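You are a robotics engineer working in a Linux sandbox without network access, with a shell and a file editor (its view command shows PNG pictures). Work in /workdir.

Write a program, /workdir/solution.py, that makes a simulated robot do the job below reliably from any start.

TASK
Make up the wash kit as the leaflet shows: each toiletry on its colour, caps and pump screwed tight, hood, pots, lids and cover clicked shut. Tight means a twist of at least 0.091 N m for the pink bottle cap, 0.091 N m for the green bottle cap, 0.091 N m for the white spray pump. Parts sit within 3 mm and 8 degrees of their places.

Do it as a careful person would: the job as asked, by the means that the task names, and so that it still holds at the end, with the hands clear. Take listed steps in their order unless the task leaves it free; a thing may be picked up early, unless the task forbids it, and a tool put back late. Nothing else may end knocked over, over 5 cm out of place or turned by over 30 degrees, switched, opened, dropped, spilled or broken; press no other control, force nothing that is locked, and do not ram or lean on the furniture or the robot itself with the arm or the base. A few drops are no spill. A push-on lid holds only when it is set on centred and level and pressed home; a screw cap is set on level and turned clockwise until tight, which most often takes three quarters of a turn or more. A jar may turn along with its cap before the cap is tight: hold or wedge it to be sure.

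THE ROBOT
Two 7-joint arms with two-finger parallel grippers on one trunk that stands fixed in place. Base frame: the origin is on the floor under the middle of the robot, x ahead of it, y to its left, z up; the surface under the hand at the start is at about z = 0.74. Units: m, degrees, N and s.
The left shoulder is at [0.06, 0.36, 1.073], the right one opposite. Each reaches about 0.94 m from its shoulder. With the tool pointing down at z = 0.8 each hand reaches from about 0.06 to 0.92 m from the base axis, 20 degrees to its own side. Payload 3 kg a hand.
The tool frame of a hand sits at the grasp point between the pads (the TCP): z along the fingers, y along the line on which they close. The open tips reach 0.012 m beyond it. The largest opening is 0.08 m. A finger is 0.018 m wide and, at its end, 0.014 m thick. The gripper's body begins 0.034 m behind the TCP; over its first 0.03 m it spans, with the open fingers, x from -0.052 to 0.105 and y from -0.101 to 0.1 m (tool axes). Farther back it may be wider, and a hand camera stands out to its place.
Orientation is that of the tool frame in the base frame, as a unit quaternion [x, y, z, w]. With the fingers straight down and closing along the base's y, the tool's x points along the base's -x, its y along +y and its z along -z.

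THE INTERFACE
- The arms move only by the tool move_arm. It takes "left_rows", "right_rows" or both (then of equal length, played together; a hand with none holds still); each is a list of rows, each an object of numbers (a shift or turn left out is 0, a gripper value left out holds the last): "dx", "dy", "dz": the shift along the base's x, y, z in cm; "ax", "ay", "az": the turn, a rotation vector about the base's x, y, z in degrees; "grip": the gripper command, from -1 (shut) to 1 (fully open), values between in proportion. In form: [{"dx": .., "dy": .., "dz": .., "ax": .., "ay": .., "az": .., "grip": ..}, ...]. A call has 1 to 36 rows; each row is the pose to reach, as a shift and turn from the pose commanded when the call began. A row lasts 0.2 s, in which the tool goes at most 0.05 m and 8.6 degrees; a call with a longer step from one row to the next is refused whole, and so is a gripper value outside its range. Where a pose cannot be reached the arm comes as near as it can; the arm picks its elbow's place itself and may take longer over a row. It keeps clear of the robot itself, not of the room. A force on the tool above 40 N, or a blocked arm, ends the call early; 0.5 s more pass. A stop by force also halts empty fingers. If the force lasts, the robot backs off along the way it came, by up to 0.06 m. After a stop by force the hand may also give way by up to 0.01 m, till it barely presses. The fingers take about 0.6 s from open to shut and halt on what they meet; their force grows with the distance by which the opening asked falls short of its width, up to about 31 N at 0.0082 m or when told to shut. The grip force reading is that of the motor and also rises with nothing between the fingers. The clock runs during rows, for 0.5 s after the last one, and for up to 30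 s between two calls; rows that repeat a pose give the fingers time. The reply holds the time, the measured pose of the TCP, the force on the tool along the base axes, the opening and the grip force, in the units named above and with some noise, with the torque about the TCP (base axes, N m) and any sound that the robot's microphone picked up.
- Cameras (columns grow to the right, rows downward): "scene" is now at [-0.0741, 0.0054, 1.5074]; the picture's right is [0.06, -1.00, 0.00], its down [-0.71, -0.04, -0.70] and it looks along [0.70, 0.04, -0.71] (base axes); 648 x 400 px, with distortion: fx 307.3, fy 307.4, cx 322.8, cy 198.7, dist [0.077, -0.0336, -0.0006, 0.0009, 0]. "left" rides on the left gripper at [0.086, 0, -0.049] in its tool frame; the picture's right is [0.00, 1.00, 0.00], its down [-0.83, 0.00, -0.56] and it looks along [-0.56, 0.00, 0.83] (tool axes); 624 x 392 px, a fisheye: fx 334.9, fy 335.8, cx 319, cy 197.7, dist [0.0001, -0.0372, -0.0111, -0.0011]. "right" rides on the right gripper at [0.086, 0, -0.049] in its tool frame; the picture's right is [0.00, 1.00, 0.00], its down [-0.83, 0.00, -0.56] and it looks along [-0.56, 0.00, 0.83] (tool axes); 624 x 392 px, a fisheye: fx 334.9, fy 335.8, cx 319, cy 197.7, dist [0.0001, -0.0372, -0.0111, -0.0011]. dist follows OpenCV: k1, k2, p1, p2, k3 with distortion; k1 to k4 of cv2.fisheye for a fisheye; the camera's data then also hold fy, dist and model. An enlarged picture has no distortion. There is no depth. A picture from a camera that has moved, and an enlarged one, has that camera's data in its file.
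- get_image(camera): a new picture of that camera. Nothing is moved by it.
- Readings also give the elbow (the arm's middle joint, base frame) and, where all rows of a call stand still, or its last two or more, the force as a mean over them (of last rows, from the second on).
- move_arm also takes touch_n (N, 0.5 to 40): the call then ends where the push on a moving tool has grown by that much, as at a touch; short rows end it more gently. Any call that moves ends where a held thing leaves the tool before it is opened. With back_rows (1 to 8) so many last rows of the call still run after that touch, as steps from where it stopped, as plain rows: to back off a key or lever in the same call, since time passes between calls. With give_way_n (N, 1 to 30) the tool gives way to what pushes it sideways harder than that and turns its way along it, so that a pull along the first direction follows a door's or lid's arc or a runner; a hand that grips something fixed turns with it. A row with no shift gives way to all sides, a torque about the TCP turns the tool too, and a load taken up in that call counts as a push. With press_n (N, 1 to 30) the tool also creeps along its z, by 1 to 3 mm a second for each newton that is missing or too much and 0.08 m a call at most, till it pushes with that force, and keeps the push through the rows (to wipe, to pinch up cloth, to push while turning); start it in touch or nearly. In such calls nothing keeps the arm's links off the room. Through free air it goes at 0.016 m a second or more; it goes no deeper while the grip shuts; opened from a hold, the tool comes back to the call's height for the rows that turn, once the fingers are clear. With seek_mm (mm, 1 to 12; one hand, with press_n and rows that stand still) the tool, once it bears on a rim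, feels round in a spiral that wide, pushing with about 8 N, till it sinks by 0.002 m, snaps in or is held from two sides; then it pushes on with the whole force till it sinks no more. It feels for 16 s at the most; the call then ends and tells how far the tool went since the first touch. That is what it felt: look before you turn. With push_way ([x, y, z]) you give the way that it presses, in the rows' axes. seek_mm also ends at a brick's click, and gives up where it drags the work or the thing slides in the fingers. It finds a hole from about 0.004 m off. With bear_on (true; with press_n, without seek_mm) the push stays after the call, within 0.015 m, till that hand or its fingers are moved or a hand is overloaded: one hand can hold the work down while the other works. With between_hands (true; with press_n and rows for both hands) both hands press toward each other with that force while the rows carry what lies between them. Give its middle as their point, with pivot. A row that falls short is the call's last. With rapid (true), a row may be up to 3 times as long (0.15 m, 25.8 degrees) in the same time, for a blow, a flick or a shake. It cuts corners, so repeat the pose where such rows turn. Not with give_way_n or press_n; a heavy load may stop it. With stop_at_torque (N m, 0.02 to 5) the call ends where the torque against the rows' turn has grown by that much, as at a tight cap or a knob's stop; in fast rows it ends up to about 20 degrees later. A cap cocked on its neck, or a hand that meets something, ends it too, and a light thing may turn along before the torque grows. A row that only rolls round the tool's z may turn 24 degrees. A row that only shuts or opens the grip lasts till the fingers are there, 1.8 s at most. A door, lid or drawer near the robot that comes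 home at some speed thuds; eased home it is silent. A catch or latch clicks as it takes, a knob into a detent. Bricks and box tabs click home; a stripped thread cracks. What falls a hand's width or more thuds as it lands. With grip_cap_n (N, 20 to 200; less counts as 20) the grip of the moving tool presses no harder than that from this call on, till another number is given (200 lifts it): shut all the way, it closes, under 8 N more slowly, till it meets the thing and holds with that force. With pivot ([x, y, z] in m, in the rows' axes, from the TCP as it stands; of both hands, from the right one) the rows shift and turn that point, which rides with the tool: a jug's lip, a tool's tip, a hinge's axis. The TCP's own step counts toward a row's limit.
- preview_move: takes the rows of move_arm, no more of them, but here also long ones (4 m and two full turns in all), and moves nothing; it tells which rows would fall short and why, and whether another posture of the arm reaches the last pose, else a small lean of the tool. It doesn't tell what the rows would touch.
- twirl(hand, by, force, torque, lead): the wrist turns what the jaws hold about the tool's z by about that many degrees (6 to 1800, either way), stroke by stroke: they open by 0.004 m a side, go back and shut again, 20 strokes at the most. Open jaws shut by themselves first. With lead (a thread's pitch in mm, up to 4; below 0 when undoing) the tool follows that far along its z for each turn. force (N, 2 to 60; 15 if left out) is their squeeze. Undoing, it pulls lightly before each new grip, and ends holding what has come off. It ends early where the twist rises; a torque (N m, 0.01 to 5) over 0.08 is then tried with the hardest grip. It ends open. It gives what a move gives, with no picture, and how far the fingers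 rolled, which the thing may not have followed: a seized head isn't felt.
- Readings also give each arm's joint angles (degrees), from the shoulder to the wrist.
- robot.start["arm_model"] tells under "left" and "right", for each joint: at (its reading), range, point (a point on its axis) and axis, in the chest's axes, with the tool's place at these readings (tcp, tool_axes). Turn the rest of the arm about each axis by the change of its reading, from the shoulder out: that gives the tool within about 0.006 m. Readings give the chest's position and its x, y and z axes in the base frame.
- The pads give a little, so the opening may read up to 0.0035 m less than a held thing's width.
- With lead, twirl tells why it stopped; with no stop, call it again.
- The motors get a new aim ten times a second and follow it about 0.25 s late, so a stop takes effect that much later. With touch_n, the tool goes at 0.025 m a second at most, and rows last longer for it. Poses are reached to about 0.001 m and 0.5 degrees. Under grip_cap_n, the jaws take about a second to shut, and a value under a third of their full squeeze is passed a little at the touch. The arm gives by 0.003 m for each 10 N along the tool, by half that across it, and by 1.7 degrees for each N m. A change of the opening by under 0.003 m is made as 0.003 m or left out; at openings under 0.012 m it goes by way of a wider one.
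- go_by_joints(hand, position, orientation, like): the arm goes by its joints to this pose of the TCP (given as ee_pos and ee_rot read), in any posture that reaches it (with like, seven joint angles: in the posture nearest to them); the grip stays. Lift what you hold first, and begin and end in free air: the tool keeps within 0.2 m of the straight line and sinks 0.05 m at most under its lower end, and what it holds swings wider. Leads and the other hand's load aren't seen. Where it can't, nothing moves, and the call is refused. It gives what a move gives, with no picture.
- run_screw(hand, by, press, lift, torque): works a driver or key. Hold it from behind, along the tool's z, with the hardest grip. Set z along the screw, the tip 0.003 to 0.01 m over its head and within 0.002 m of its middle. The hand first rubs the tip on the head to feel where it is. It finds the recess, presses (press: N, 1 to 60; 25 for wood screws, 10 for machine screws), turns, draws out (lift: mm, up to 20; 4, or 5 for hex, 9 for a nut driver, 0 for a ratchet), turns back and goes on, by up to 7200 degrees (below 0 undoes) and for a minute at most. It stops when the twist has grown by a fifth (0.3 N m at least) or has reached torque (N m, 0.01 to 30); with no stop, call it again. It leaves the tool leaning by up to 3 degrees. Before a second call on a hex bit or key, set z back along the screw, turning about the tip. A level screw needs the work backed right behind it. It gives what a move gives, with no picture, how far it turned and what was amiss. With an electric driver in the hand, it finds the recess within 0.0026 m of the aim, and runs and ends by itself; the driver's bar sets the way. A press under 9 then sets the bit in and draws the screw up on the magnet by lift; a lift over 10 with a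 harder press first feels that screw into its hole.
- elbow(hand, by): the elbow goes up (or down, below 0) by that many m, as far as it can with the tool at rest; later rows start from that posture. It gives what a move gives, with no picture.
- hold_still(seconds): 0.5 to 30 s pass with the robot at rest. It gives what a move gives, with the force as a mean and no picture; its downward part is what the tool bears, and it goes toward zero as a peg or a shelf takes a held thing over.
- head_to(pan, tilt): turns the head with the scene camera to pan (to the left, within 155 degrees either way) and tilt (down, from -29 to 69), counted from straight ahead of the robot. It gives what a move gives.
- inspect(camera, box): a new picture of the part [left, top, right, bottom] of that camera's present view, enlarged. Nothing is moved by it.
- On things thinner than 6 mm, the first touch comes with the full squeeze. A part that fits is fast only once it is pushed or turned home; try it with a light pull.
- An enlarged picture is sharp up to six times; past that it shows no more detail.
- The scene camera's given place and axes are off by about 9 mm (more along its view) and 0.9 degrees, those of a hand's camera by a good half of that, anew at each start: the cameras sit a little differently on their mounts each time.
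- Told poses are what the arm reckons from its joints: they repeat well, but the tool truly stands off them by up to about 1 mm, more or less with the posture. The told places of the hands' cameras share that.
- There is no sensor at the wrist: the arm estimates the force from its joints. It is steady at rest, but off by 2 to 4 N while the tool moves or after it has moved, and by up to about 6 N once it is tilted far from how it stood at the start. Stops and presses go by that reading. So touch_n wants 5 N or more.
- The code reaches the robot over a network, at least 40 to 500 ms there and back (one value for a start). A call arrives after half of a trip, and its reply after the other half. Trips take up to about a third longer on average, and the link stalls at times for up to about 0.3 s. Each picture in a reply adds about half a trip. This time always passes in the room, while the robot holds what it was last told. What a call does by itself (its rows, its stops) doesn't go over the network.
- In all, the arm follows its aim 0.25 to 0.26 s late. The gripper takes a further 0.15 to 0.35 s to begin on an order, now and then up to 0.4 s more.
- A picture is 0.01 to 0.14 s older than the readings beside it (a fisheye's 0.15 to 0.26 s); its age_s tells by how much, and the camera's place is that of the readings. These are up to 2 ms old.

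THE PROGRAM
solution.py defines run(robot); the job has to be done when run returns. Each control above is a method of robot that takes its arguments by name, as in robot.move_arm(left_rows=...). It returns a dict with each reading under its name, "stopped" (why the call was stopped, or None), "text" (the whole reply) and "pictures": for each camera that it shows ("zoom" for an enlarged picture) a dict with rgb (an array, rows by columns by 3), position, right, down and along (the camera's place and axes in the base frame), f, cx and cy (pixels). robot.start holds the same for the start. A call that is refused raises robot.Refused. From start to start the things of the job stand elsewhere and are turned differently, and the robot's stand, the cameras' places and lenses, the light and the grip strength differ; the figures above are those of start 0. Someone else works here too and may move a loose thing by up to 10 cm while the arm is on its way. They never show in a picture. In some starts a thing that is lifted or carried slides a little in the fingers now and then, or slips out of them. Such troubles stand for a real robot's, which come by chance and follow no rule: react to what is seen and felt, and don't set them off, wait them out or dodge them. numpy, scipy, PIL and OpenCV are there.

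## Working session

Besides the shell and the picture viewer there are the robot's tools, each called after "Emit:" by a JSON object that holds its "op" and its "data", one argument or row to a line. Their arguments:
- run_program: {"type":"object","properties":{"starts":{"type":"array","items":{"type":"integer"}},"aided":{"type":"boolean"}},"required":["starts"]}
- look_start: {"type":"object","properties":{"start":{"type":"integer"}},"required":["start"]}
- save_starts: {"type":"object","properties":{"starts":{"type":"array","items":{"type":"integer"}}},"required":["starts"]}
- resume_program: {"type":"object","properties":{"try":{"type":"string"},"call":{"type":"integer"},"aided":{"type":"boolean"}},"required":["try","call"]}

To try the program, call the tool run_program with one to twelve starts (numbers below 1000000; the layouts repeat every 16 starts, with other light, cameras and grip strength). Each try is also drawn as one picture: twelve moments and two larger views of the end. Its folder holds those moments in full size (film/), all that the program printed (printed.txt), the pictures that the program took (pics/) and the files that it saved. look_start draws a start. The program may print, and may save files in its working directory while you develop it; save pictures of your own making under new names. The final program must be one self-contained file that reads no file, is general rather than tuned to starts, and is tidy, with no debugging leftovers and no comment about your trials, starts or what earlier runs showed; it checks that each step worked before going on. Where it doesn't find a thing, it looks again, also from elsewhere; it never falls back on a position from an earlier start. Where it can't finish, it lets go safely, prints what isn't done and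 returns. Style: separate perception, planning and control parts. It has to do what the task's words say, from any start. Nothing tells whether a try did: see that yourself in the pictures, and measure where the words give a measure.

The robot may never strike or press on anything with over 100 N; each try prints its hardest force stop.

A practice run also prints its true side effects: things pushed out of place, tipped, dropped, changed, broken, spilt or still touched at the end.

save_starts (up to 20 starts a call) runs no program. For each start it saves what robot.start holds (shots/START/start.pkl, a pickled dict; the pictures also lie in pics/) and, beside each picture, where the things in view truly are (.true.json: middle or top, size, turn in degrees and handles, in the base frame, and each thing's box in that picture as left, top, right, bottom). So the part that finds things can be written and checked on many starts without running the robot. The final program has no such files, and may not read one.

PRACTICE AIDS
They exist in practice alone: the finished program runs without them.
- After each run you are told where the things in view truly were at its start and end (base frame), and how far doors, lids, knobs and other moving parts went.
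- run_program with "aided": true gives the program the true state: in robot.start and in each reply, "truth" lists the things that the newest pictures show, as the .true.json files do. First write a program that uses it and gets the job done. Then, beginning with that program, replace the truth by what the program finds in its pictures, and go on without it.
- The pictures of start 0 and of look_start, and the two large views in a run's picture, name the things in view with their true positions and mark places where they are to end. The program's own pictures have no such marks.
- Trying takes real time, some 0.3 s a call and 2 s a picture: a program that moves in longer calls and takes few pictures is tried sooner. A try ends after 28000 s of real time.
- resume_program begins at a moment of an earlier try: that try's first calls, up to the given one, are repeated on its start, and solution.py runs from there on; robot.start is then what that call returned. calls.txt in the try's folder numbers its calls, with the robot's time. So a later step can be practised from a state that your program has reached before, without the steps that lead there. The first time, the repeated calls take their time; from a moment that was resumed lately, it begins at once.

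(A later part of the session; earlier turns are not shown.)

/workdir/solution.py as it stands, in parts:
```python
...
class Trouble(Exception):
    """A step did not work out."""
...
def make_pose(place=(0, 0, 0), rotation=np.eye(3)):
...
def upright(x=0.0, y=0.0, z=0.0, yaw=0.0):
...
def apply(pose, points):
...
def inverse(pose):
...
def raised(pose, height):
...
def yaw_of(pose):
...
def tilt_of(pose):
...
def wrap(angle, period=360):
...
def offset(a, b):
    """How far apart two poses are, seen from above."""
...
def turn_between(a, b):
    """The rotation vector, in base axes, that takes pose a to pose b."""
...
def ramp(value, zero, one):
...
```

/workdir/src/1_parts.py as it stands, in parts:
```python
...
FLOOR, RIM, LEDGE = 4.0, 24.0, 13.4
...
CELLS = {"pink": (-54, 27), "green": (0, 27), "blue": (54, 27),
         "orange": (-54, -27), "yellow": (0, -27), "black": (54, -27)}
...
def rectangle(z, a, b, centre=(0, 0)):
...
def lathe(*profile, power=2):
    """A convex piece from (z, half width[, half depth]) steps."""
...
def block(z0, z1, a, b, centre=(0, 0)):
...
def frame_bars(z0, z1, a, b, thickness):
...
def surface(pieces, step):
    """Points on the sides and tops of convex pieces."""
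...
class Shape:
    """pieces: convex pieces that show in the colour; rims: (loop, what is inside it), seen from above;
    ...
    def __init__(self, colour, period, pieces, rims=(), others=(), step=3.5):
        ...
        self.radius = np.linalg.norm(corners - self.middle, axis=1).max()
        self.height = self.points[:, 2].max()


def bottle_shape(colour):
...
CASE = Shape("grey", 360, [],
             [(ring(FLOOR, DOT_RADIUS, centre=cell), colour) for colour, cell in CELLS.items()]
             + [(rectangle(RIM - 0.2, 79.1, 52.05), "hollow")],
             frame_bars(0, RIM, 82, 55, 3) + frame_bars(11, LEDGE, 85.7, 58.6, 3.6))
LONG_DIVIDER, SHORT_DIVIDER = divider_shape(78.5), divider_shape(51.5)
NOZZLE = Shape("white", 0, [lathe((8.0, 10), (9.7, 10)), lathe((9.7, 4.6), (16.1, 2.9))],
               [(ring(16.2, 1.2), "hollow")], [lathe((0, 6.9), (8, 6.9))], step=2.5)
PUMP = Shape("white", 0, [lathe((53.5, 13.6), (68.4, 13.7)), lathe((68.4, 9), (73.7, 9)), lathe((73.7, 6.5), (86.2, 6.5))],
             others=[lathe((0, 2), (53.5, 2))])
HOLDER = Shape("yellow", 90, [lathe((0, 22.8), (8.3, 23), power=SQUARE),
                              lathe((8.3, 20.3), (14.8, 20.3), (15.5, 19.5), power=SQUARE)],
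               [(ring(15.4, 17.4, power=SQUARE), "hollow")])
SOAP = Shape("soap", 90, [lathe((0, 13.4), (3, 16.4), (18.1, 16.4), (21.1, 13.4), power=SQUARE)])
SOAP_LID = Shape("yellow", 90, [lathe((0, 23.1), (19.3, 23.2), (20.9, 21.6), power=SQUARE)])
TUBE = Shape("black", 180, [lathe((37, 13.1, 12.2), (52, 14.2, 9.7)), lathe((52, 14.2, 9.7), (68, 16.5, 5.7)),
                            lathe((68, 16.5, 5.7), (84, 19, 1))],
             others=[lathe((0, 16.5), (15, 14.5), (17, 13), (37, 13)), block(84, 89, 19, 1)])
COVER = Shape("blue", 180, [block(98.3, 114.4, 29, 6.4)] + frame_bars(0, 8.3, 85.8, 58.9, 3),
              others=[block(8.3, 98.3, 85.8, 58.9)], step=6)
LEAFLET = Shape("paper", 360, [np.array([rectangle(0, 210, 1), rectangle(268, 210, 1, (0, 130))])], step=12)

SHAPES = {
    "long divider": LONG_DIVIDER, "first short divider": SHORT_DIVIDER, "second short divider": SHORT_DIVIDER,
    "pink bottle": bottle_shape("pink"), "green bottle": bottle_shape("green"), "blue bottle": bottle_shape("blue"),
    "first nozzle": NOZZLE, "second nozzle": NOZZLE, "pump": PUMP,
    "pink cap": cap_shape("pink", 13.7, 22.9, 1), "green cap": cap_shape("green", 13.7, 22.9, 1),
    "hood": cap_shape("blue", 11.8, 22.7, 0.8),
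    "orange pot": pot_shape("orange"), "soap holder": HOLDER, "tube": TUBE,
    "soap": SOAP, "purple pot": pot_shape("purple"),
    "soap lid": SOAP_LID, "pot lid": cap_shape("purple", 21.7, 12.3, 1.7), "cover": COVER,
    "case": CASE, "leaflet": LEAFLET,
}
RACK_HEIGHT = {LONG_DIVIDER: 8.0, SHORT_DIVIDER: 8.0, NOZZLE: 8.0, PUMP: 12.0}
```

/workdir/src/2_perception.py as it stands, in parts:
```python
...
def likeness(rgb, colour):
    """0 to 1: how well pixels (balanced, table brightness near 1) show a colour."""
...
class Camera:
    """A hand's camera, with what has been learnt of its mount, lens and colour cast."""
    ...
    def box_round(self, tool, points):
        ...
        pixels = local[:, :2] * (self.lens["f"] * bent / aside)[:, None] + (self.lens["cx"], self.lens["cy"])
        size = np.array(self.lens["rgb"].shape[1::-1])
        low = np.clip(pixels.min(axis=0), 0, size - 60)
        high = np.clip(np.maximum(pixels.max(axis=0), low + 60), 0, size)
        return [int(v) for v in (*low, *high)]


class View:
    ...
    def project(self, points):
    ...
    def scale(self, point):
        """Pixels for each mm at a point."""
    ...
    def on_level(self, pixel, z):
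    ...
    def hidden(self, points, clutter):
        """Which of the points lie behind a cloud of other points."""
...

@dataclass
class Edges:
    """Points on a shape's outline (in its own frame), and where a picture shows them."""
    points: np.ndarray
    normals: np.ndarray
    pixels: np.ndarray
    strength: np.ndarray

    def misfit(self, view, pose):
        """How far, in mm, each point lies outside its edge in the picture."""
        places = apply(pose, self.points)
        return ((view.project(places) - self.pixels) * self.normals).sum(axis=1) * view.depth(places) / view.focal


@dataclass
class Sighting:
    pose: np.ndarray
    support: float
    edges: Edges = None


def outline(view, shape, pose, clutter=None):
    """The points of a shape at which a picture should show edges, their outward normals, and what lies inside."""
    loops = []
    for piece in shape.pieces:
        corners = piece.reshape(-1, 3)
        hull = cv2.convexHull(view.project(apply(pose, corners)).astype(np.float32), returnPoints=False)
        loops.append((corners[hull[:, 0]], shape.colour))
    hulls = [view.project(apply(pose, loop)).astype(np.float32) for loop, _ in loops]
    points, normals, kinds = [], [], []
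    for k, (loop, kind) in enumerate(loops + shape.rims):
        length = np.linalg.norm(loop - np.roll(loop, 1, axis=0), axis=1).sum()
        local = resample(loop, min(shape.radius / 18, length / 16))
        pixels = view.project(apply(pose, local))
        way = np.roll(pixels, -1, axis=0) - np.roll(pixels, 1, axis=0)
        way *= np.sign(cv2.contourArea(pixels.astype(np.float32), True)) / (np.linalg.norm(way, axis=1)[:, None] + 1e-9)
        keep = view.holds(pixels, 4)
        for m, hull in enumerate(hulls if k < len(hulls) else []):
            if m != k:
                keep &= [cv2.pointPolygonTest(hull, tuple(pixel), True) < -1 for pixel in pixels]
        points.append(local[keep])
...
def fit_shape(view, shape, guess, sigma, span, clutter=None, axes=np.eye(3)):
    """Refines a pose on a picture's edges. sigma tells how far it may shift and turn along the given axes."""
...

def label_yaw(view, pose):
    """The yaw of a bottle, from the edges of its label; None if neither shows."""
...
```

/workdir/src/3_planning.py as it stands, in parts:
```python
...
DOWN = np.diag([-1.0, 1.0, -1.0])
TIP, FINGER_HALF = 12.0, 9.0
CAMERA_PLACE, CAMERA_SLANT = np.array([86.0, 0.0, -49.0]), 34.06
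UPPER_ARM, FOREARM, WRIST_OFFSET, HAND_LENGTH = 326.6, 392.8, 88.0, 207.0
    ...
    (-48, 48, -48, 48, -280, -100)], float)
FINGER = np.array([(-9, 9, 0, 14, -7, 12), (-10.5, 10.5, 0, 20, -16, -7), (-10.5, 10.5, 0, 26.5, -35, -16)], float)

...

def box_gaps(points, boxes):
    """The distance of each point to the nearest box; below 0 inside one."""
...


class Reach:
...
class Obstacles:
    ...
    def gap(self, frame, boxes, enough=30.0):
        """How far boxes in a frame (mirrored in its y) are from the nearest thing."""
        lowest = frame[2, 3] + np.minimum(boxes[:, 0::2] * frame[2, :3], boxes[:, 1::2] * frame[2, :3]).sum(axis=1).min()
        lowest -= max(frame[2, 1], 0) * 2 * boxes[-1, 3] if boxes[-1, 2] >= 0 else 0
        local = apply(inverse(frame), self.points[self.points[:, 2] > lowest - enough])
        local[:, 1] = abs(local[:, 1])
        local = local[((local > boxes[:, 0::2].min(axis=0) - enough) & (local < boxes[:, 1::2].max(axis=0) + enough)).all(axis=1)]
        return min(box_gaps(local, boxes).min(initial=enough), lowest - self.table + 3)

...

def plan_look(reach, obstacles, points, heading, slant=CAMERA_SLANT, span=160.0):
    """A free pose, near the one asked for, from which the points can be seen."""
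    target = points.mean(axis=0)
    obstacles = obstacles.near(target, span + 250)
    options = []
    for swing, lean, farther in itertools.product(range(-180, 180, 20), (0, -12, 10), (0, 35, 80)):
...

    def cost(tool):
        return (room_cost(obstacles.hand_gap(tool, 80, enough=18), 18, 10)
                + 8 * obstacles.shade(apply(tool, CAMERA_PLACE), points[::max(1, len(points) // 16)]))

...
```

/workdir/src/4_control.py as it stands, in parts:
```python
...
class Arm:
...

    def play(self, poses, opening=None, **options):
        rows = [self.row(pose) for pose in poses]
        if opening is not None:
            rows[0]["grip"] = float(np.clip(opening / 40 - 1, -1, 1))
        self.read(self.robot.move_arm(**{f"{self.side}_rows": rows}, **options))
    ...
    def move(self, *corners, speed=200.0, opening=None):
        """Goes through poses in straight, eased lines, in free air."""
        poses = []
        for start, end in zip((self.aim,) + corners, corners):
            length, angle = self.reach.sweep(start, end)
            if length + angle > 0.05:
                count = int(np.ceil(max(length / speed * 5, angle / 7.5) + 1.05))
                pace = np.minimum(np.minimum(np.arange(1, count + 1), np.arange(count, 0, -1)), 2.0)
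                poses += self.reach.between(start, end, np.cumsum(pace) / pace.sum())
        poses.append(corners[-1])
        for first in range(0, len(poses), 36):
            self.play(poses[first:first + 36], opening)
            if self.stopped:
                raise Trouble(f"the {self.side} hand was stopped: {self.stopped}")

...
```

View /workdir/pics/m.png

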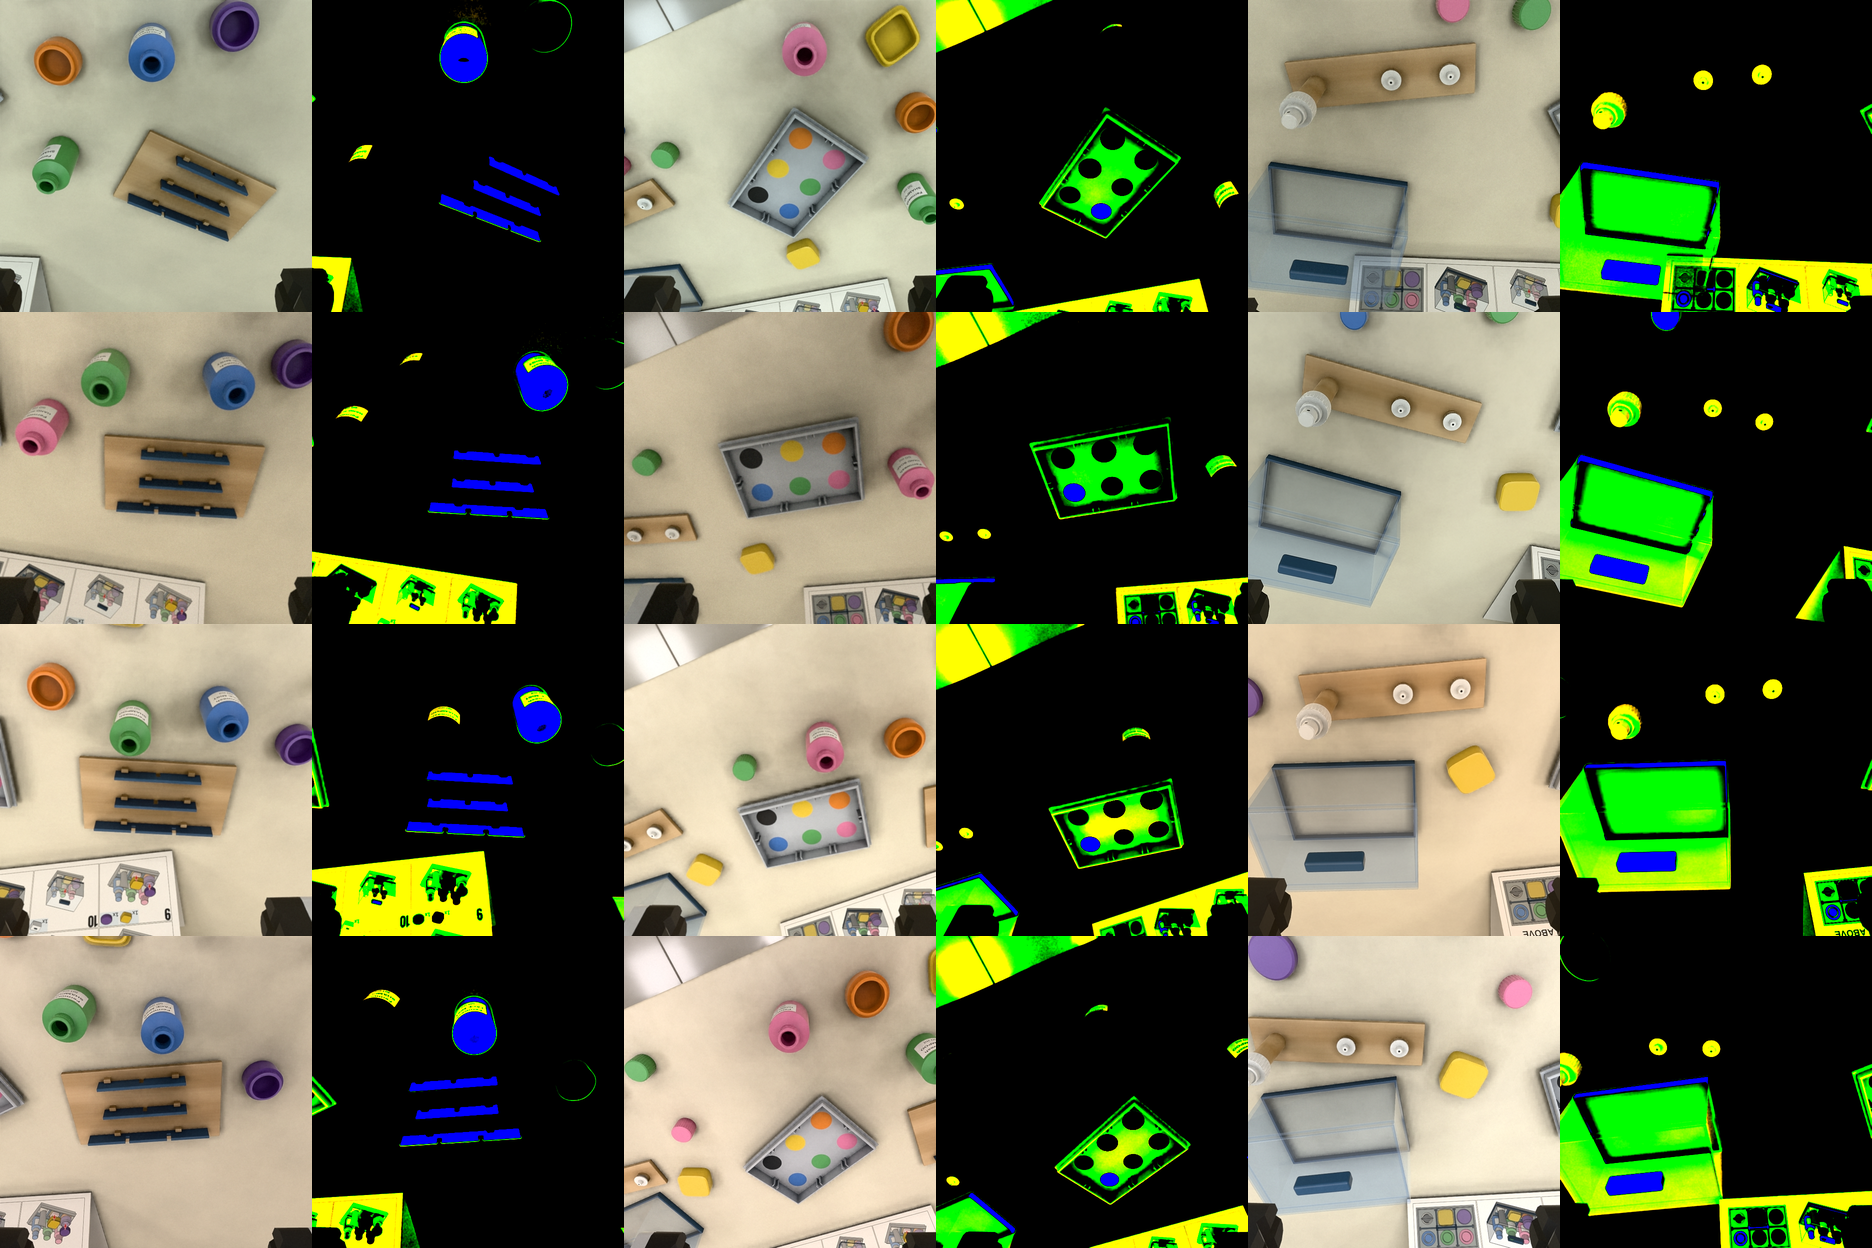

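```bash
cd /workdir; python3 - <<'E'
s=open('/workdir/src/1_parts.py').read()
s=s.replace('''COVER = Shape("blue", 180, [block(98.3, 114.4, 29, 6.4)] + frame_bars(0, 8.3, 85.8, 58.9, 3),
              others=[block(8.3, 98.3, 85.8, 58.9)], step=6)
LEAFLET = Shape("paper", 360, [np.array([rectangle(0, 210, 1), rectangle(268, 210, 1, (0, 130))])], step=12)
''','''COVER = Shape("blue", 180, [block(98.3, 114.4, 29, 6.4)], others=[block(0, 98.3, 85.8, 58.9)], step=6)
RACK = Shape("wood", 360, [block(0, 8, 96, 58)], step=6)
STAND = Shape("wood", 360, [block(0, 8, 96, 26)], others=[lathe((8, 8), (65, 8)) + (67, 0, 0)], step=5)
LEAFLET_SLOPE = np.array([130.0, 0.0, 268.0])
''')
s=s.replace('''"case": CASE, "leaflet": LEAFLET,''','''"case": CASE, "rack": RACK, "stand": STAND,''')
s=s.replace('''        self.height = self.points[:, 2].max()
''','''        self.height = self.points[:, 2].max()
        self.box = np.c_[self.points.min(axis=0), self.points.max(axis=0)].reshape(1, 6)
''')
open('/workdir/src/1_parts.py','w').write(s)

s=open('/workdir/src/2_perception.py').read()
s=s.replace('''        size = np.array(self.lens["rgb"].shape[1::-1])
        low = np.clip(pixels.min(axis=0), 0, size - 60)
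        high = np.clip(np.maximum(pixels.max(axis=0), low + 60), 0, size)
''','''        size = np.array(self.lens["rgb"].shape[1::-1])
        low = np.clip(pixels.min(axis=0), 0, size - 60)
        high = np.clip(np.maximum(pixels.max(axis=0), low + 60), 0, size)
''')
s=s.replace('''def label_yaw''','''def confirm(views, shape, pose, clutter):
    """A pose as all the views that show it agree on it, and how well they bear it out."""
    sightings = []
    for view in views:
        corners = apply(pose, shape.corners)
        if (view.holds(view.project(corners)) & ~view.hidden(corners, clutter)).mean() > 0.75:
            sightings.append(fit_shape(view, shape, pose, standing(shape, 2), 3, clutter))
    if not sightings:
        return Sighting(pose, 0.0)
    best = max(sightings, key=lambda sighting: sighting.support)
    return Sighting(best.pose, (sum(s.support for s in sightings) + 0.3) / (len(sightings) + 0.5))


def leaflet_points(views, level):
    """Points on the leaflet, which leans back behind the work: a large patch of paper white."""
    feet = {}
    for view in views:
        _, labels, stats, _ = cv2.connectedComponentsWithStats((likeness(view.image, "paper")[::4, ::4] > 0.5).astype(np.uint8))
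        for label in np.flatnonzero(stats[1:, 4] > 250) + 1:
            places = np.array([view.on_level(4 * pixel[::-1], level) for pixel in np.argwhere(labels == label)])
            if places[:, 0].min() > 800:
                for x, y, _ in places:
                    feet[round(y / 10)] = min(feet.get(round(y / 10), x), x)
    rise = np.linspace(0, 1, 25)[:, None] * LEAFLET_SLOPE
    return np.vstack([np.zeros((0, 3))] + [(x, 10 * k, level) + rise for k, x in feet.items() if x < 1080])


def label_yaw''')
open('/workdir/src/2_perception.py','w').write(s)

s=open('/workdir/src/3_planning.py').read()
s=s.replace('TIP, FINGER_HALF = 12.0, 9.0','TIP, FINGER_HALF = 13.0, 9.0')
s=s.replace('FINGER = np.array([(-9, 9, 0, 14, -7, 12)','FINGER = np.array([(-9, 9, 0, 14, -7, 8)')
s=s.replace('''        lowest = frame[2, 3] + np.minimum(boxes[:, 0::2] * frame[2, :3], boxes[:, 1::2] * frame[2, :3]).sum(axis=1).min()
        lowest -= max(frame[2, 1], 0) * 2 * boxes[-1, 3] if boxes[-1, 2] >= 0 else 0
''','''        up = frame[2, :3] * (1, -np.sign(frame[2, 1]), 1)
        lowest = frame[2, 3] + np.minimum(boxes[:, 0::2] * up, boxes[:, 1::2] * up).sum(axis=1).min()
''').replace('lowest - self.table + 3)','lowest - self.table)')
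s=s.replace('''def plan_look(reach, obstacles, points, heading, slant=CAMERA_SLANT, span=160.0):''','''def plan_look(reach, obstacles, points, heading, slant=CAMERA_SLANT, span=160.0):''')
a=s.index('@dataclass\nclass Hold')
s=s[:a]+'''@dataclass
class Hold:
    """A way to take a thing. spots: where the fingertips come down to, in its own frame; turns: headings
    of the hand in that frame; drop: how far above its seat it has to be let go for the fingers to fit."""
    width: float
    spots: tuple
    turns: tuple = (0,)
    pitches: tuple = (0,)
    drop: float = 0.0
    play: float = 14.0


@dataclass
class Transfer:
    """grasp: the tool in the thing's frame; spins: the turns about its axis that are applied at its source and goal."""
    hold: Hold
    grasp: np.ndarray
    spins: tuple


def fingertips_at(point, heading, pitch):
    """The tool's pose at which the lowest edge of the fingers is at a point."""
    axes = attitude(heading, pitch)
    corner = axes @ (FINGER_HALF * np.sign(pitch), 0, TIP)
    contact = axes @ (0.7 * FINGER_HALF * np.clip(pitch / 25, -1, 1), 0, TIP)
    return make_pose(point - np.r_[contact[:2], corner[2]], axes)


def best_spin(reach, obstacles, pose, period, grasp, opening):
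    """Of the turns that leave a thing looking the same, the one at which a grasp is easiest, after its cost."""
    def tool(spin):
        return pose @ upright(yaw=spin) @ grasp

    options = [(reach.cost(tool(spin)) + abs(wrap(angles_of(tool(spin))[0] - reach.bearing(pose[:3, 3]))) / 200, spin)
               for spin in range(0, 360, period or 15)]
    best = cheapest(options, lambda spin: room_cost(obstacles.hand_gap(tool(spin), opening, (0, 12, 25, 40, 60, 85))))
    return best[0] if best else (np.inf, 0)


def plan_transfers(reach, obstacles, source, goal, period, holds):
    """Ways to take a thing from one pose to another, best first."""
    options = [(abs(pitch) / 15 + hold.drop / 5 + k / 10, Transfer(hold, fingertips_at(np.array(spot), heading, pitch), ()))
               for hold in holds for k, spot in enumerate(hold.spots) for heading in hold.turns for pitch in hold.pitches]
    at_source, at_goal = obstacles.near(source[:3, 3], 330), obstacles.near(goal[:3, 3], 330)

    def cost(way):
        put = best_spin(reach, at_goal, raised(goal, way.hold.drop), period, way.grasp, way.hold.width + RELEASE)
        take = best_spin(reach, at_source, source, period, way.grasp, way.hold.width + way.hold.play) if put[0] < np.inf else put
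        way.spins = take[1], put[1]
        return take[0] + put[0]

    return [way for _, way in cheapest(options, cost, 3)]


def plan_push(reach, obstacles, top, opening):
    """The tool's poses, best first, at which its fingertips bear on a point."""
    options = []
    for heading, pitch in itertools.product(range(0, 360, 15), (0, 15, -15, 25, -25, 35, -35)):
        axes = attitude(heading, pitch)
        tool = make_pose(top - axes @ (FINGER_HALF * np.sign(pitch), 0, TIP), axes)
        options.append((reach.cost(tool) + abs(pitch) / 15 + abs(wrap(heading - reach.bearing(top))) / 200, tool))
    obstacles = obstacles.near(top, 330)
    return [tool for _, tool in cheapest(options, lambda tool: room_cost(obstacles.hand_gap(tool, opening, (-3, 12, 25, 40, 60))), 3)]


BEARINGS = np.array([np.cos(np.radians(np.arange(0, 360, 2))), np.sin(np.radians(np.arange(0, 360, 2)))])


def footprint(shape, *poses):
    """How far a thing, swept through poses, reaches along each bearing."""
    return np.max([(apply(pose, shape.points)[:, :2] @ BEARINGS).max(axis=0) for pose in poses], axis=0)


def floor_gap(first, second):
    """The distance between footprints; below 0 where they overlap."""
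    return (-first - np.roll(second, BEARINGS.shape[1] // 2, axis=-1)).max(axis=-1)


def free_spots(reach, shape, pose, footprints, room=32.0):
    """Poses on the table, the nearest first, at which a thing stands clear of all others."""
    grid = np.array(list(itertools.product(range(550, 800, 10), reach.sign * np.arange(-60, 560, 10))), float)
    grid = grid[np.linalg.norm(grid - reach.shoulder[:2], axis=1) < 740]
    shifts = grid - pose[:2, 3]
    prints = footprint(shape, pose) + shifts @ BEARINGS
    gaps = np.min([floor_gap(prints, other) for other in footprints], axis=0)
    costs = np.linalg.norm(shifts, axis=1) - 3 * np.minimum(gaps, 80)
    return [upright(*shifts[k]) @ pose for k in np.argsort(costs) if gaps[k] > room]


def rack_goal(reach, rack):
    """Where the rack has to be drawn for the long divider, its farthest, to be in reach."""
    for pull in range(0, 150, 5):
        goal = rack @ upright(y=-pull)
        if reach.posture(goal @ fingertips_at(np.array([0, RACK_PITCH, 16]), 90, 0))[0] < 706:
            break
    return goal


def case_goal(reaches, case, fixed, loose):
    """A pose near the case's own at which both hands reach all of it, with few things in the way."""
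    def strain(pose):
        spans = [reach.posture(fingertips_at(apply(pose, (*CELLS[cell], 70)), 0, 0))[0]
                 for reach, cell in zip(reaches, ("blue", "pink"))]
        return sum(12 * ramp(span, 675, 715) ** 2 + 100 * (span > 708) for span in spans) + (wrap(yaw_of(pose) + 90) / 15) ** 2

    def hindrance(pose):
        swept = footprint(CASE, case, pose)
        if min(floor_gap(footprint(CASE, pose), other) for other in fixed) < 12:
            return np.inf
        return (sum(np.inf for other in fixed if floor_gap(swept, other) < 3)
                + sum(2 for other in loose if floor_gap(swept, other) < 8))

    options = [(strain(case) - 2, case)]
    for x, y, yaw in itertools.product(range(630, 720, 10), range(-45, 46, 15), range(-104, -75, 7)):
        pose = upright(x, y, case[2, 3], yaw)
        options.append((strain(pose) + offset(pose, case) / 60 + abs(wrap(yaw - yaw_of(case))) / 40, pose))
    best = cheapest(options, hindrance)
    return best[0][1] if best else case


class World:
    """Where the things are. The poses of those in the case are kept relative to it."""

    def __init__(self):
        self.poses, self.packed, self.scenery = {}, set(), np.zeros((0, 3))

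    def put(self, name, pose):
        if name == "case":
            for part in self.packed:
                self.poses[part] = pose @ inverse(self.poses["case"]) @ self.poses[part]
        self.poses[name] = pose

    def cloud(self, *without):
        return np.vstack([self.scenery] + [apply(pose, SHAPES[name].points) for name, pose in self.poses.items() if name not in without])

    def footprints(self, *without):
        return {name: footprint(SHAPES[name], pose) for name, pose in self.poses.items() if name not in without}
'''
s=s.replace('''CAMERA_PLACE, CAMERA_SLANT''','''RELEASE = 7.0
CAMERA_PLACE, CAMERA_SLANT''',1)
open('/workdir/src/3_planning.py','w').write(s)
s=open('/workdir/src/1_parts.py').read()
s=s.replace('LEAFLET_SLOPE =','RACK_PITCH = 40.0\nLEAFLET_SLOPE =')
open('/workdir/src/1_parts.py','w').write(s)

s=open('/workdir/src/4_control.py').read()
s=s.replace('''        """Goes through poses in straight, eased lines, in free air."""
        poses = []
        for start, end in zip((self.aim,) + corners, corners):
            length, angle = self.reach.sweep(start, end)
''','''        """Goes through poses in straight, eased lines, in free air. The fingers move from the first pose on."""
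        poses, wait = [], None
        for start, end in zip((self.aim,) + corners, corners):
            length, angle = self.reach.sweep(start, end)
''').replace('''                poses += self.reach.between(start, end, np.cumsum(pace) / pace.sum())
        poses.append(corners[-1])
        for first in range(0, len(poses), 36):
            self.play(poses[first:first + 36], opening)
''','''                poses += self.reach.between(start, end, np.cumsum(pace) / pace.sum())
            wait = len(poses) if wait is None else wait
        poses.append(corners[-1])
        for first in range(0, len(poses), 36):
            self.play(poses[first:first + 36], opening if first <= wait < first + 36 else None, wait - first)
''').replace('''def play(self, poses, opening=None, **options):''','''def play(self, poses, opening=None, wait=0, **options):''').replace('rows[0]["grip"]','rows[wait]["grip"]')
open('/workdir/src/4_control.py','w').write(s)
E
cat > src/5_job.py <<'E'
# ======================================================================================
# The job
# ======================================================================================

ANY_TURN = tuple(range(0, 360, 15))
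LEANS = (0, 15, -15, 25, -25, 35, -35, 45, -45)
WALL_HOLDS = [Hold(3, ((0, -53.5, 16), (-54, -53.5, 16), (54, -53.5, 16)), (90, 270), (0, 15, -15), play=16),
              Hold(3, ((-80.5, -27, 16), (80.5, -27, 16), (-80.5, 27, 16), (80.5, 27, 16)), (0, 180), (0, 15, -15), play=16)]
HOLDS = {
    LONG_DIVIDER: [Hold(4, ((0, 0, 8), (14, 0, 8), (-14, 0, 8)), (0,))],
    SHORT_DIVIDER: [Hold(4, ((20, 0, 8), (-20, 0, 8)), (0,))],
}
SEARCH_ORDER = ("cover", "pink bottle", "green bottle", "blue bottle", "long divider", "first short divider",
                "second short divider", "tube", "orange pot", "purple pot", "pot lid", "soap holder", "soap lid", "soap",
                "pump", "pink cap", "green cap", "hood", "first nozzle", "second nozzle")
SURVEY = ((730, 0, -20, 34), (620, 130, 0, 25), (640, 370, 0, 25), (830, 290, 0, 30))
CALIBRATION = ((70, 40, 260, 0), (20, 48, 290, 0), (0, 34, 340, 130), (0, 34, 340, -130),
               (-40, 25, 240, 0), (-85, 42, 270, 0), (-130, 25, 250, 0), (-175, 10, 260, 0))


def surroundings(points, margin):
    """The corners of an upright prism that holds the points with a margin."""
    low, high = points.min(axis=0), points.max(axis=0)
    around = np.vstack([points[:, :2] + margin * way for way in BEARINGS.T[::15]])
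    around = cv2.convexHull(around.astype(np.float32))[:, 0]
    return np.vstack([np.c_[around, np.full(len(around), z)] for z in (low[2], high[2] + margin / 2)])


class Job:
    def __init__(self, robot):
        self.left, self.right = Arm(robot, "left"), Arm(robot, "right")
        self.world, self.busy = World(), None
        self.held = None

    # ---------------------------------------------------------------- moving about

    def obstacles(self, arm, *without):
        return Obstacles(self.world.cloud(*without), arm.table)

    def use(self, arm):
        """Makes way for an arm by parking the other."""
        if self.busy not in (None, arm):
            self.park(self.busy)
        self.busy = arm
        return arm

    def park(self, arm):
        self.travel(arm, make_pose((470, 420 * arm.reach.sign, 1000), DOWN))

    def travel(self, arm, goal, opening=None, margin=12.0):
        load = self.held and (SHAPES[self.held[0]].box, self.held[1])
        obstacles = self.obstacles(arm, *self.held[:1]) if self.held else self.obstacles(arm)
        arm.move(*plan_way(arm.reach, obstacles, arm.aim, goal, max(arm.width, opening or 0), load, margin), opening=opening)

    def fly(self, arm, goal):
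        """Moves high above a table that has not been surveyed."""
        height = max(arm.aim[2, 3], goal[2, 3])
        arm.move(raised(arm.aim, height - arm.aim[2, 3]), raised(goal, height - goal[2, 3]), goal)

    # ---------------------------------------------------------------- looking

    def overview(self, arm, x, y, heading, slant):
        self.fly(arm, viewpoint(np.array([x, y, arm.table]), heading, slant, 400))
        return arm.look(rectangle(arm.table + 20, 150, 150, (x, y)))

    def calibration_views(self, arm, case):
        high = Obstacles(np.zeros((0, 3)), arm.table + 115)
        corners, views = apply(case, CASE.corners), []
        for swing, slant, span, aside in CALIBRATION:
            heading = arm.reach.bearing(case[:3, 3]) + swing * arm.reach.sign
            self.fly(arm, plan_look(arm.reach, high, corners + aside * attitude(heading)[:, 1], heading, slant, span))
            views.append(arm.look(surroundings(corners, 18)))
        return views

    def calibrate(self, arm, views, slack):
        for first in (True, False):
            sightings = [(view, detect_case(view, arm.table, 15 if first else 1)) for view in views]
            sightings = [(view, s) for view, s in sightings if s and s.support > 0.75]
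            if len(sightings) < 4:
                raise Trouble("the case is not seen well enough")
            case, error = calibrate(arm.camera, sightings, arm.table, slack)
            arm.table = case[2, 3]
        note("calibrated", arm.side, len(sightings), case, error, arm.camera.mount_error[:3, 3], arm.camera.focus)
        return case

    def identify(self, views, names, level):
        """Looks for things in views, and notes those that are borne out."""
        for name in names:
            shape = SHAPES[name]
            self.world.poses.pop(name, None)
            clutter, taken = self.world.cloud("cover"), self.world.footprints("rack", "stand").values()
            places = []
            for sighting in sorted((s for view in views for s in detect(view, shape, level + RACK_HEIGHT.get(shape, 0))),
                                   key=lambda s: -s.support):
                print_ = footprint(shape, sighting.pose)
                if (sighting.support > 0.55 and 480 < sighting.pose[0, 3] < 980 and all(offset(sighting.pose, p) > 5 for p in places)
                        and all(floor_gap(print_, other) > -3 for other in taken)):
                    places.append(sighting.pose)
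            best = max((confirm(views, shape, pose, clutter) for pose in places[:6]), key=lambda s: s.support, default=None)
            note("  identified", name, best and best.pose, best and best.support)
            if best and best.support > 0.62:
                self.world.put(name, best.pose)

    def place_boards(self, level):
        poses = self.world.poses
        long, shorts = poses["long divider"], [poses[f"{which} short divider"] for which in ("first", "second")]
        rack = long if apply(inverse(long), shorts[0][:3, 3])[1] < 0 else long @ upright(yaw=180)
        poses["rack"] = raised(rack @ upright(y=-RACK_PITCH), level - rack[2, 3])
        along = poses["pump"][:2, 3] - (poses["first nozzle"][:2, 3] + poses["second nozzle"][:2, 3]) / 2
        poses["stand"] = upright(*poses["pump"][:2, 3], level, np.degrees(np.arctan2(along[1], along[0]))) @ upright(x=-67)

    def survey(self):
        views = {}
        for arm in (self.right, self.left):
            sign = arm.reach.sign
            self.use(arm)
            wide = [self.overview(arm, x, y * sign, heading * sign, slant) for x, y, heading, slant in SURVEY[::-1]]
            case = detect_case(wide[-1], arm.table, 15)
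            views[arm] = wide, self.calibration_views(arm, case.pose)
            self.world.put("case", self.calibrate(arm, wide + views[arm][1], 3))
            self.fly(arm, make_pose((470, 420 * sign, 1000), DOWN))
        wide = views[self.left][0] + views[self.right][0]
        level = (self.left.table + self.right.table) / 2
        self.world.scenery = leaflet_points(wide, level)
        self.identify(wide, SEARCH_ORDER, level)
        self.place_boards(level)
        for arm in (self.right, self.left):
            self.touch_table(self.use(arm))
            self.world.put("case", self.calibrate(arm, sum(views[arm], []), 0.1))

    def touch_table(self, arm):
        spots = free_spots(arm.reach, SOAP, upright(640, 100 * arm.reach.sign, arm.table), self.world.footprints().values(), 15)
        for spot in spots[:40:4]:
            for tool in plan_push(arm.reach, self.obstacles(arm), spot[:3, 3] + (0, 0, 5), 0)[:1]:
                self.travel(arm, tool, 0)
                if arm.feel(tool[2, 3] - 11, 8):
                    corner = apply(arm.pose, [(x, 0, TIP) for x in (-FINGER_HALF, FINGER_HALF)])
                    note("touched", arm.side, corner[:, 2].min(), arm.table, spot)
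                    arm.table = corner[:, 2].min()
                return

    def view_of(self, arm, name, heading=None, slant=CAMERA_SLANT, margin=14.0):
        shape, pose = SHAPES[name], self.world.poses[name]
        corners = apply(pose, shape.corners)
        heading = arm.reach.bearing(pose[:3, 3]) if heading is None else heading
        obstacles = self.obstacles(arm)
        tool = plan_look(arm.reach, obstacles, corners, heading, slant, max(150, 2.2 * shape.radius), self.obstacles(arm, name, "case"))
        self.travel(arm, tool)
        return arm.look(surroundings(corners, margin))

    def measure(self, arm, name, heading=None):
        """Finds a thing's exact pose from close by."""
        shape = SHAPES[name]
        view = self.view_of(arm, name, heading)
        guess = self.world.poses[name]
        if name not in self.world.packed:
            guess = raised(guess, arm.table + RACK_HEIGHT.get(shape, 0) - guess[2, 3])
        clutter = self.world.cloud(*[name] * (name != "case"))
        sighting = fit_shape(view, shape, guess, standing(shape), 5, clutter)
        note("  measured", name, sighting.pose, sighting.support, "moved", (inverse(guess) @ sighting.pose)[:3, 3], view=view, sighting=sighting)
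        if sighting.support < 0.5:
            raise Trouble(f"the {name} is not where it was")
        self.world.put(name, sighting.pose)
        return sighting.pose

    # ---------------------------------------------------------------- handling

    def plan(self, arm, name, goal, holds, period):
        source = self.world.poses[name]
        for way in plan_transfers(arm.reach, self.obstacles(arm, name), source, goal, period, holds):
            take, put = (pose @ upright(yaw=spin) @ way.grasp for pose, spin in zip((source, goal), way.spins))
            if arm.can_reach([raised(take, 100), take, raised(take, 100), raised(put, 100), put]):
                note("  plan", name, "take", angles_of(take), "put", angles_of(put), "at", way.grasp[:3, 3], "drop", way.hold.drop)
                return way
        raise Trouble(f"there is no way to take the {name}")

    def take(self, arm, name, way):
        """Closes the fingers on a thing, and notes how it sits in them."""
        pose = self.world.poses[name] @ upright(yaw=way.spins[0])
        tool = pose @ way.grasp
        self.travel(arm, raised(tool, 25), way.hold.width + way.hold.play)
        arm.move(raised(tool, 12), speed=100)
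        if arm.feel(tool[2, 3], 25, 8):
            raise Trouble(f"the fingers met something beside the {name}")
        error = apply(inverse(tool), arm.pose[:3, 3])
        arm.grip(0)
        note("  took", name, "error", error, arm=arm)
        if not way.hold.width - 3.5 < arm.width < way.hold.width + 2.5:
            raise Trouble(f"the fingers did not close on the {name}")
        self.held = name, upright(-error[0], 0, -error[2]) @ inverse(way.grasp)

    def let_go(self, arm, opening):
        name, in_hand = self.held
        self.world.put(name, arm.pose @ in_hand)
        arm.grip(opening)
        self.held = None

    def check_hold(self, arm):
        """Looks at what the hand holds, and notes how it sits now."""
        name, in_hand = self.held
        shape, pose = SHAPES[name], arm.pose @ in_hand
        view = arm.look(surroundings(apply(pose, shape.corners), 8))
        tool = view.told @ inverse(arm.camera.told_mount)
        sighting = fit_shape(view, shape, tool @ in_hand, (2, 1, 2, 0.5, 2, 1), 3, apply(tool, finger_points(arm.width)), tool[:3, :3])
        seen = inverse(tool) @ sighting.pose
        note("  in hand", name, sighting.support, "shift", apply(seen, shape.middle) - apply(in_hand, shape.middle), turn_between(in_hand, seen),
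             view=view, sighting=sighting)

    def drag(self, arm, name, goal, holds):
        way = self.plan(arm, name, goal, holds, 360)
        self.take(arm, name, way)
        tool = goal @ way.grasp
        arm.move(raised(tool, arm.aim[2, 3] - tool[2, 3]), speed=50)
        note("  dragged", arm=arm)
        self.let_go(arm, way.hold.width + way.hold.play)

    def insert(self, arm, goal, entry, drop=0.0):
        """Lowers what is held onto a pose. Tells how far above that it came to rest."""
        tool = goal @ inverse(self.held[1])
        self.travel(arm, raised(tool, entry + 20))
        self.check_hold(arm)
        arm.move(raised(tool, entry + 3), speed=80)
        arm.settle(raised(tool, entry + 3))
        note("  over", (arm.pose - tool)[:3, 3], turn_between(tool, arm.pose))
        arm.feel(tool[2, 3] + (drop or -3))
        note("  lowered", (arm.pose - tool)[:3, 3], turn_between(tool, arm.pose), arm=arm)
        return arm.pose[2, 3] - tool[2, 3] - drop

    # ---------------------------------------------------------------- steps

    def set_aside(self, name, keep_free):
        arm = self.use(self.left if self.world.poses[name][1, 3] > 0 else self.right)
        source = self.measure(arm, name)
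        goal = free_spots(arm.reach, SHAPES[name], source, [*self.world.footprints(name).values(), *keep_free])[0]
        way = self.plan(arm, name, goal, HOLDS[SHAPES[name]], SHAPES[name].period)
        self.take(arm, name, way)
        self.insert(arm, goal @ upright(yaw=way.spins[1]), 0)
        self.let_go(arm, way.hold.width + RELEASE)

    def arrange(self):
        """Brings the case, and the long divider on its rack, within easy reach."""
        world = self.world
        self.rack_home = world.poses["rack"]
        drawn = rack_goal(self.left.reach, self.rack_home)
        prints = world.footprints("case")
        loose = {name: p for name, p in prints.items() if name in SEARCH_ORDER and SHAPES[name] not in RACK_HEIGHT and name != "cover"}
        fixed = [prints["cover"], prints["stand"], prints["rack"]]
        goal = case_goal((self.left.reach, self.right.reach), world.poses["case"], fixed, loose.values(), footprint(RACK, drawn))
        sweeps = [footprint(CASE, world.poses["case"], goal), footprint(RACK, self.rack_home, drawn)]
        note("arrange: case", world.poses["case"], "->", goal, "rack pull", offset(drawn, self.rack_home))
        for name, print_ in loose.items():
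            if min(floor_gap(print_, sweep) for sweep in sweeps) < 8:
                self.set_aside(name, sweeps)
        if goal is not world.poses["case"]:
            self.drag(self.use(self.left), "case", goal, WALL_HOLDS)
        self.shift_rack(drawn)

    def shift_rack(self, goal):
        world, arm = self.world, self.left
        change = goal @ inverse(world.poses["rack"])
        if offset(goal, world.poses["rack"]) > 1:
            names = [name for name in SHAPES if "divider" in name and name not in world.packed]
            nearest = min(names, key=lambda name: apply(inverse(goal), world.poses[name][:3, 3])[1])
            start = self.measure(self.use(arm), nearest)
            self.drag(arm, nearest, change @ start, [Hold(4, ((0, 0, 8),), (0, 180), (0, 15, -15))])
            for name in names + ["rack"]:
                if name != nearest:
                    world.put(name, change @ world.poses[name])

    def fit_divider(self, name, seat):
        arm = self.use(self.left)
        goal = self.measure(arm, "case") @ seat
        self.measure(arm, name)
        way = self.plan(arm, name, goal, HOLDS[SHAPES[name]], 180)
        self.take(arm, name, way)
        self.insert(arm, goal @ upright(yaw=way.spins[1]), RIM - FLOOR)
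        self.let_go(arm, way.hold.width + way.hold.play)
        self.world.packed.add(name)

    def steps(self):
        return [self.survey, self.arrange,
                lambda: self.fit_divider("long divider", upright(z=FLOOR)),
                lambda: self.shift_rack(self.rack_home),
                lambda: self.fit_divider("first short divider", upright(-27, 0, FLOOR, 90)),
                lambda: self.fit_divider("second short divider", upright(27, 0, FLOOR, 90)),
                ]
E
python3 - <<'E'
s=open('/workdir/src/3_planning.py').read()
s=s.replace('''def plan_look(reach, obstacles, points, heading, slant=CAMERA_SLANT, span=160.0):
    """A free pose, near the one asked for, from which the points can be seen."""
    target = points.mean(axis=0)
    obstacles = obstacles.near(target, span + 250)
''','''def plan_look(reach, obstacles, points, heading, slant, span, screens=None):
    """A free pose, near the one asked for, from which the points can be seen past the screens."""
    target = points.mean(axis=0)
    obstacles, screens = obstacles.near(target, span + 250), (screens or obstacles).near(target, span)
''').replace('8 * obstacles.shade(','8 * screens.shade(')
s=s.replace('''def box_gaps''','''def finger_points(opening):
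    boxes = FINGER + np.array([0, 0, 1, 1, 0, 0]) * opening / 2
    points = surface([block(z0, z1 + (TIP - z1) * (z1 > 0), x1, (y1 - y0) / 2, (0, (y0 + y1) / 2)) for _, x1, y0, y1, z0, z1 in boxes], 1.5)
    return np.vstack([points, points * (1, -1, 1)])


def box_gaps''')
s=s.replace('def case_goal(reaches, case, fixed, loose):','def case_goal(reaches, case, fixed, loose, reserved):').replace('for other in fixed) < 12','for other in fixed + [reserved]) < 12')
open('/workdir/src/3_planning.py','w').write(s)
s=open('/workdir/src/5_job.py').read()
s=s.replace('''HOLDS = {
''','''BOTTLE_HOLDS = [Hold(20, ((0, 0, 63.5),), ANY_TURN, (0, 15, -15))]
HOLDS = {
    **{SHAPES[f"{colour} bottle"]: BOTTLE_HOLDS for colour in ("pink", "green", "blue")},
    **{SHAPES[f"{colour} cap"]: [Hold(27.4, ((0, 0, 6),))] for colour in ("pink", "green")},
    SHAPES["hood"]: [Hold(23.6, ((0, 0, 7),))],
    SHAPES["orange pot"]: [Hold(36.4, ((0, 0, 21),), pitches=LEANS), Hold(43, ((0, 0, 15),), pitches=LEANS, drop=6)],
    SHAPES["purple pot"]: [Hold(43, ((0, 0, 9),), pitches=LEANS)],
    SHAPES["pot lid"]: [Hold(43.4, ((0, 0, 3),), pitches=LEANS)],
    NOZZLE: [Hold(20, ((0, 0, 7),))],
    PUMP: [Hold(27.4, ((0, 0, 56),))],
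    HOLDER: [Hold(40.6, ((0, 0, 10),), pitches=LEANS, drop=11)],
    SOAP: [Hold(32.8, ((0, 0, 12.5),), pitches=LEANS, drop=6.5)],
    SOAP_LID: [Hold(56.8, ((0, 0, 13),), (45,), LEANS, drop, play=12) for drop in (0, 4, 8, 12)],
    TUBE: [Hold(2.5, ((0, 0, 83),), play=20)],
    COVER: [Hold(13, ((0, 0, 100.5),), play=20)],
''')
s=s.replace('''((0, -53.5, 16), (-54, -53.5, 16), (54, -53.5, 16)), (90, 270)''','''((0, -53.5, 16), (-54, -53.5, 16), (54, -53.5, 16)), (0, 180)''').replace('''(80.5, 27, 16)), (0, 180)''','''(80.5, 27, 16)), (90, 270)''')
open('/workdir/src/5_job.py','w').write(s)
E
sed -i 's/fingertips_at(np.array(\[0, RACK_PITCH, 16\]), 90, 0)/fingertips_at(np.array([0, RACK_PITCH, 16]), 0, 0)/' src/3_planning.py
cat > dev/devrun.py <<'E'


# ---- development only
import pickle, time, traceback, os
np.set_printoptions(precision=2, suppress=True, linewidth=220)
class Counting:
    def __init__(self, robot, n): self.r, self.n, self.start, self.Refused = robot, n, robot.start, robot.Refused
    def __getattr__(self, name):
        f = getattr(self.r, name)
        def call(**kw):
            self.n += 1
            return f(**kw)
        return call
ROBOT = None; PICS = []
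def fmt(v):
    if isinstance(v, np.ndarray) and v.shape == (4, 4): return '(%.1f %.1f %.1f y%.1f t%.1f)' % (*v[:3, 3], yaw_of(v), tilt_of(v))
    if isinstance(v, (float, np.floating)): return '%.2f' % v
    if isinstance(v, np.ndarray): return '[' + ' '.join('%.1f' % x for x in v.ravel()) + ']'
    return str(v)
def note(*a, arm=None, view=None, sighting=None):
    line = '#%d ' % (ROBOT.n if ROBOT else 0) + ' '.join(fmt(v) for v in a)
    if arm:
        r = arm.reply
        ex = [l[:110] for l in r['text'].split('\n') if l and not l.startswith(('left_', 'right_', 'chest', 'head', 'time_s', 'left joints allow', 'right joints allow', 'stops so far'))]
        ex = [('touch' if 'as much as was asked' in l else l) for l in ex]
        line += ' | w%.1f f%s tq%s %s' % (arm.width, fmt(arm.force), np.round(arm.torque, 3), ex or '')
    print(line)
    if view is not None:
        im = view.picture['rgb'].copy()
        if sighting is not None and sighting.edges is not None:
            e = sighting.edges; m = abs(e.misfit(view, sighting.pose)) < max(.4, 1.6 / view.scale(sighting.pose[:3, 3]))
            for q, ok, s in zip(view.project(apply(sighting.pose, e.points)), m, e.strength):
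                cv2.circle(im, tuple(np.rint(q).astype(int)), 2, (0, 255, 255) if ok and s > .5 else (255, 0, 0), -1)
        cv2.putText(im, '#%d' % ROBOT.n, (5, 25), 0, .8, (255, 0, 255), 2)
        cv2.imwrite('fit%04d.jpg' % ROBOT.n, im[..., ::-1])
def save(job, k):
    keep = [(a, a.robot) for a in (job.left, job.right)]
    for a, _ in keep: a.robot = None
    d = dict(job.__dict__); d['busy'] = job.busy and job.busy.side
    for side in ('left', 'right'):
        arm = d[side]; d[side] = {**arm.__dict__, 'reach': None, 'camera': dict(arm.camera.__dict__)}
    d['world'] = dict(job.world.__dict__)
    pickle.dump((d, k, ROBOT.n), open('ck%02d.pkl' % k, 'wb'))
    for a, r in keep: a.robot = r
def restore(robot, path):
    global ROBOT
    d, k, n = pickle.load(open(path, 'rb')); ROBOT = Counting(robot, n)
    job = Job.__new__(Job); job.__dict__.update(d)
    for side in ('left', 'right'):
        arm = Arm.__new__(Arm); arm.__dict__.update(d[side]); arm.robot = ROBOT; arm.reach = Reach(1 if side == 'left' else -1)
        arm.camera = Camera.__new__(Camera); arm.camera.__dict__.update(d[side]['camera']); setattr(job, side, arm)
    job.world = World(); job.world.__dict__.update(d['world']); job.busy = d['busy'] and getattr(job, d['busy'])
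    return job, k
def run(robot):
    global ROBOT
    if RESUME: job, first = restore(robot, RESUME)
    else: ROBOT = Counting(robot, 0); job, first = Job(ROBOT), 0
    for k, step in enumerate(job.steps()):
        if first <= k <= LAST:
            t = time.process_time()
            try: step()
            except Exception: print(traceback.format_exc()[-900:]); break
            save(job, k + 1); print('== step', k, 'done; resume', k + 1, 'at call', ROBOT.n, 'cpu %.0f' % (time.process_time() - t))
    if 'EXTRA' in globals(): EXTRA(job)
E
cat > mk.sh <<'E'
#!/bin/bash
# mk.sh LAST [checkpoint] [extra file]
cd /workdir; cat src/[0-9]*.py dev/devrun.py $3 > solution.py
if [ -n "$2" ]; then echo "RESUME='/workdir/$2'" >> solution.py; else echo "RESUME=None" >> solution.py; fi
echo "LAST=$1" >> solution.py; python3 -m py_compile solution.py
E
chmod +x mk.sh; ./mk.sh 99
```

```text
(no output)
```

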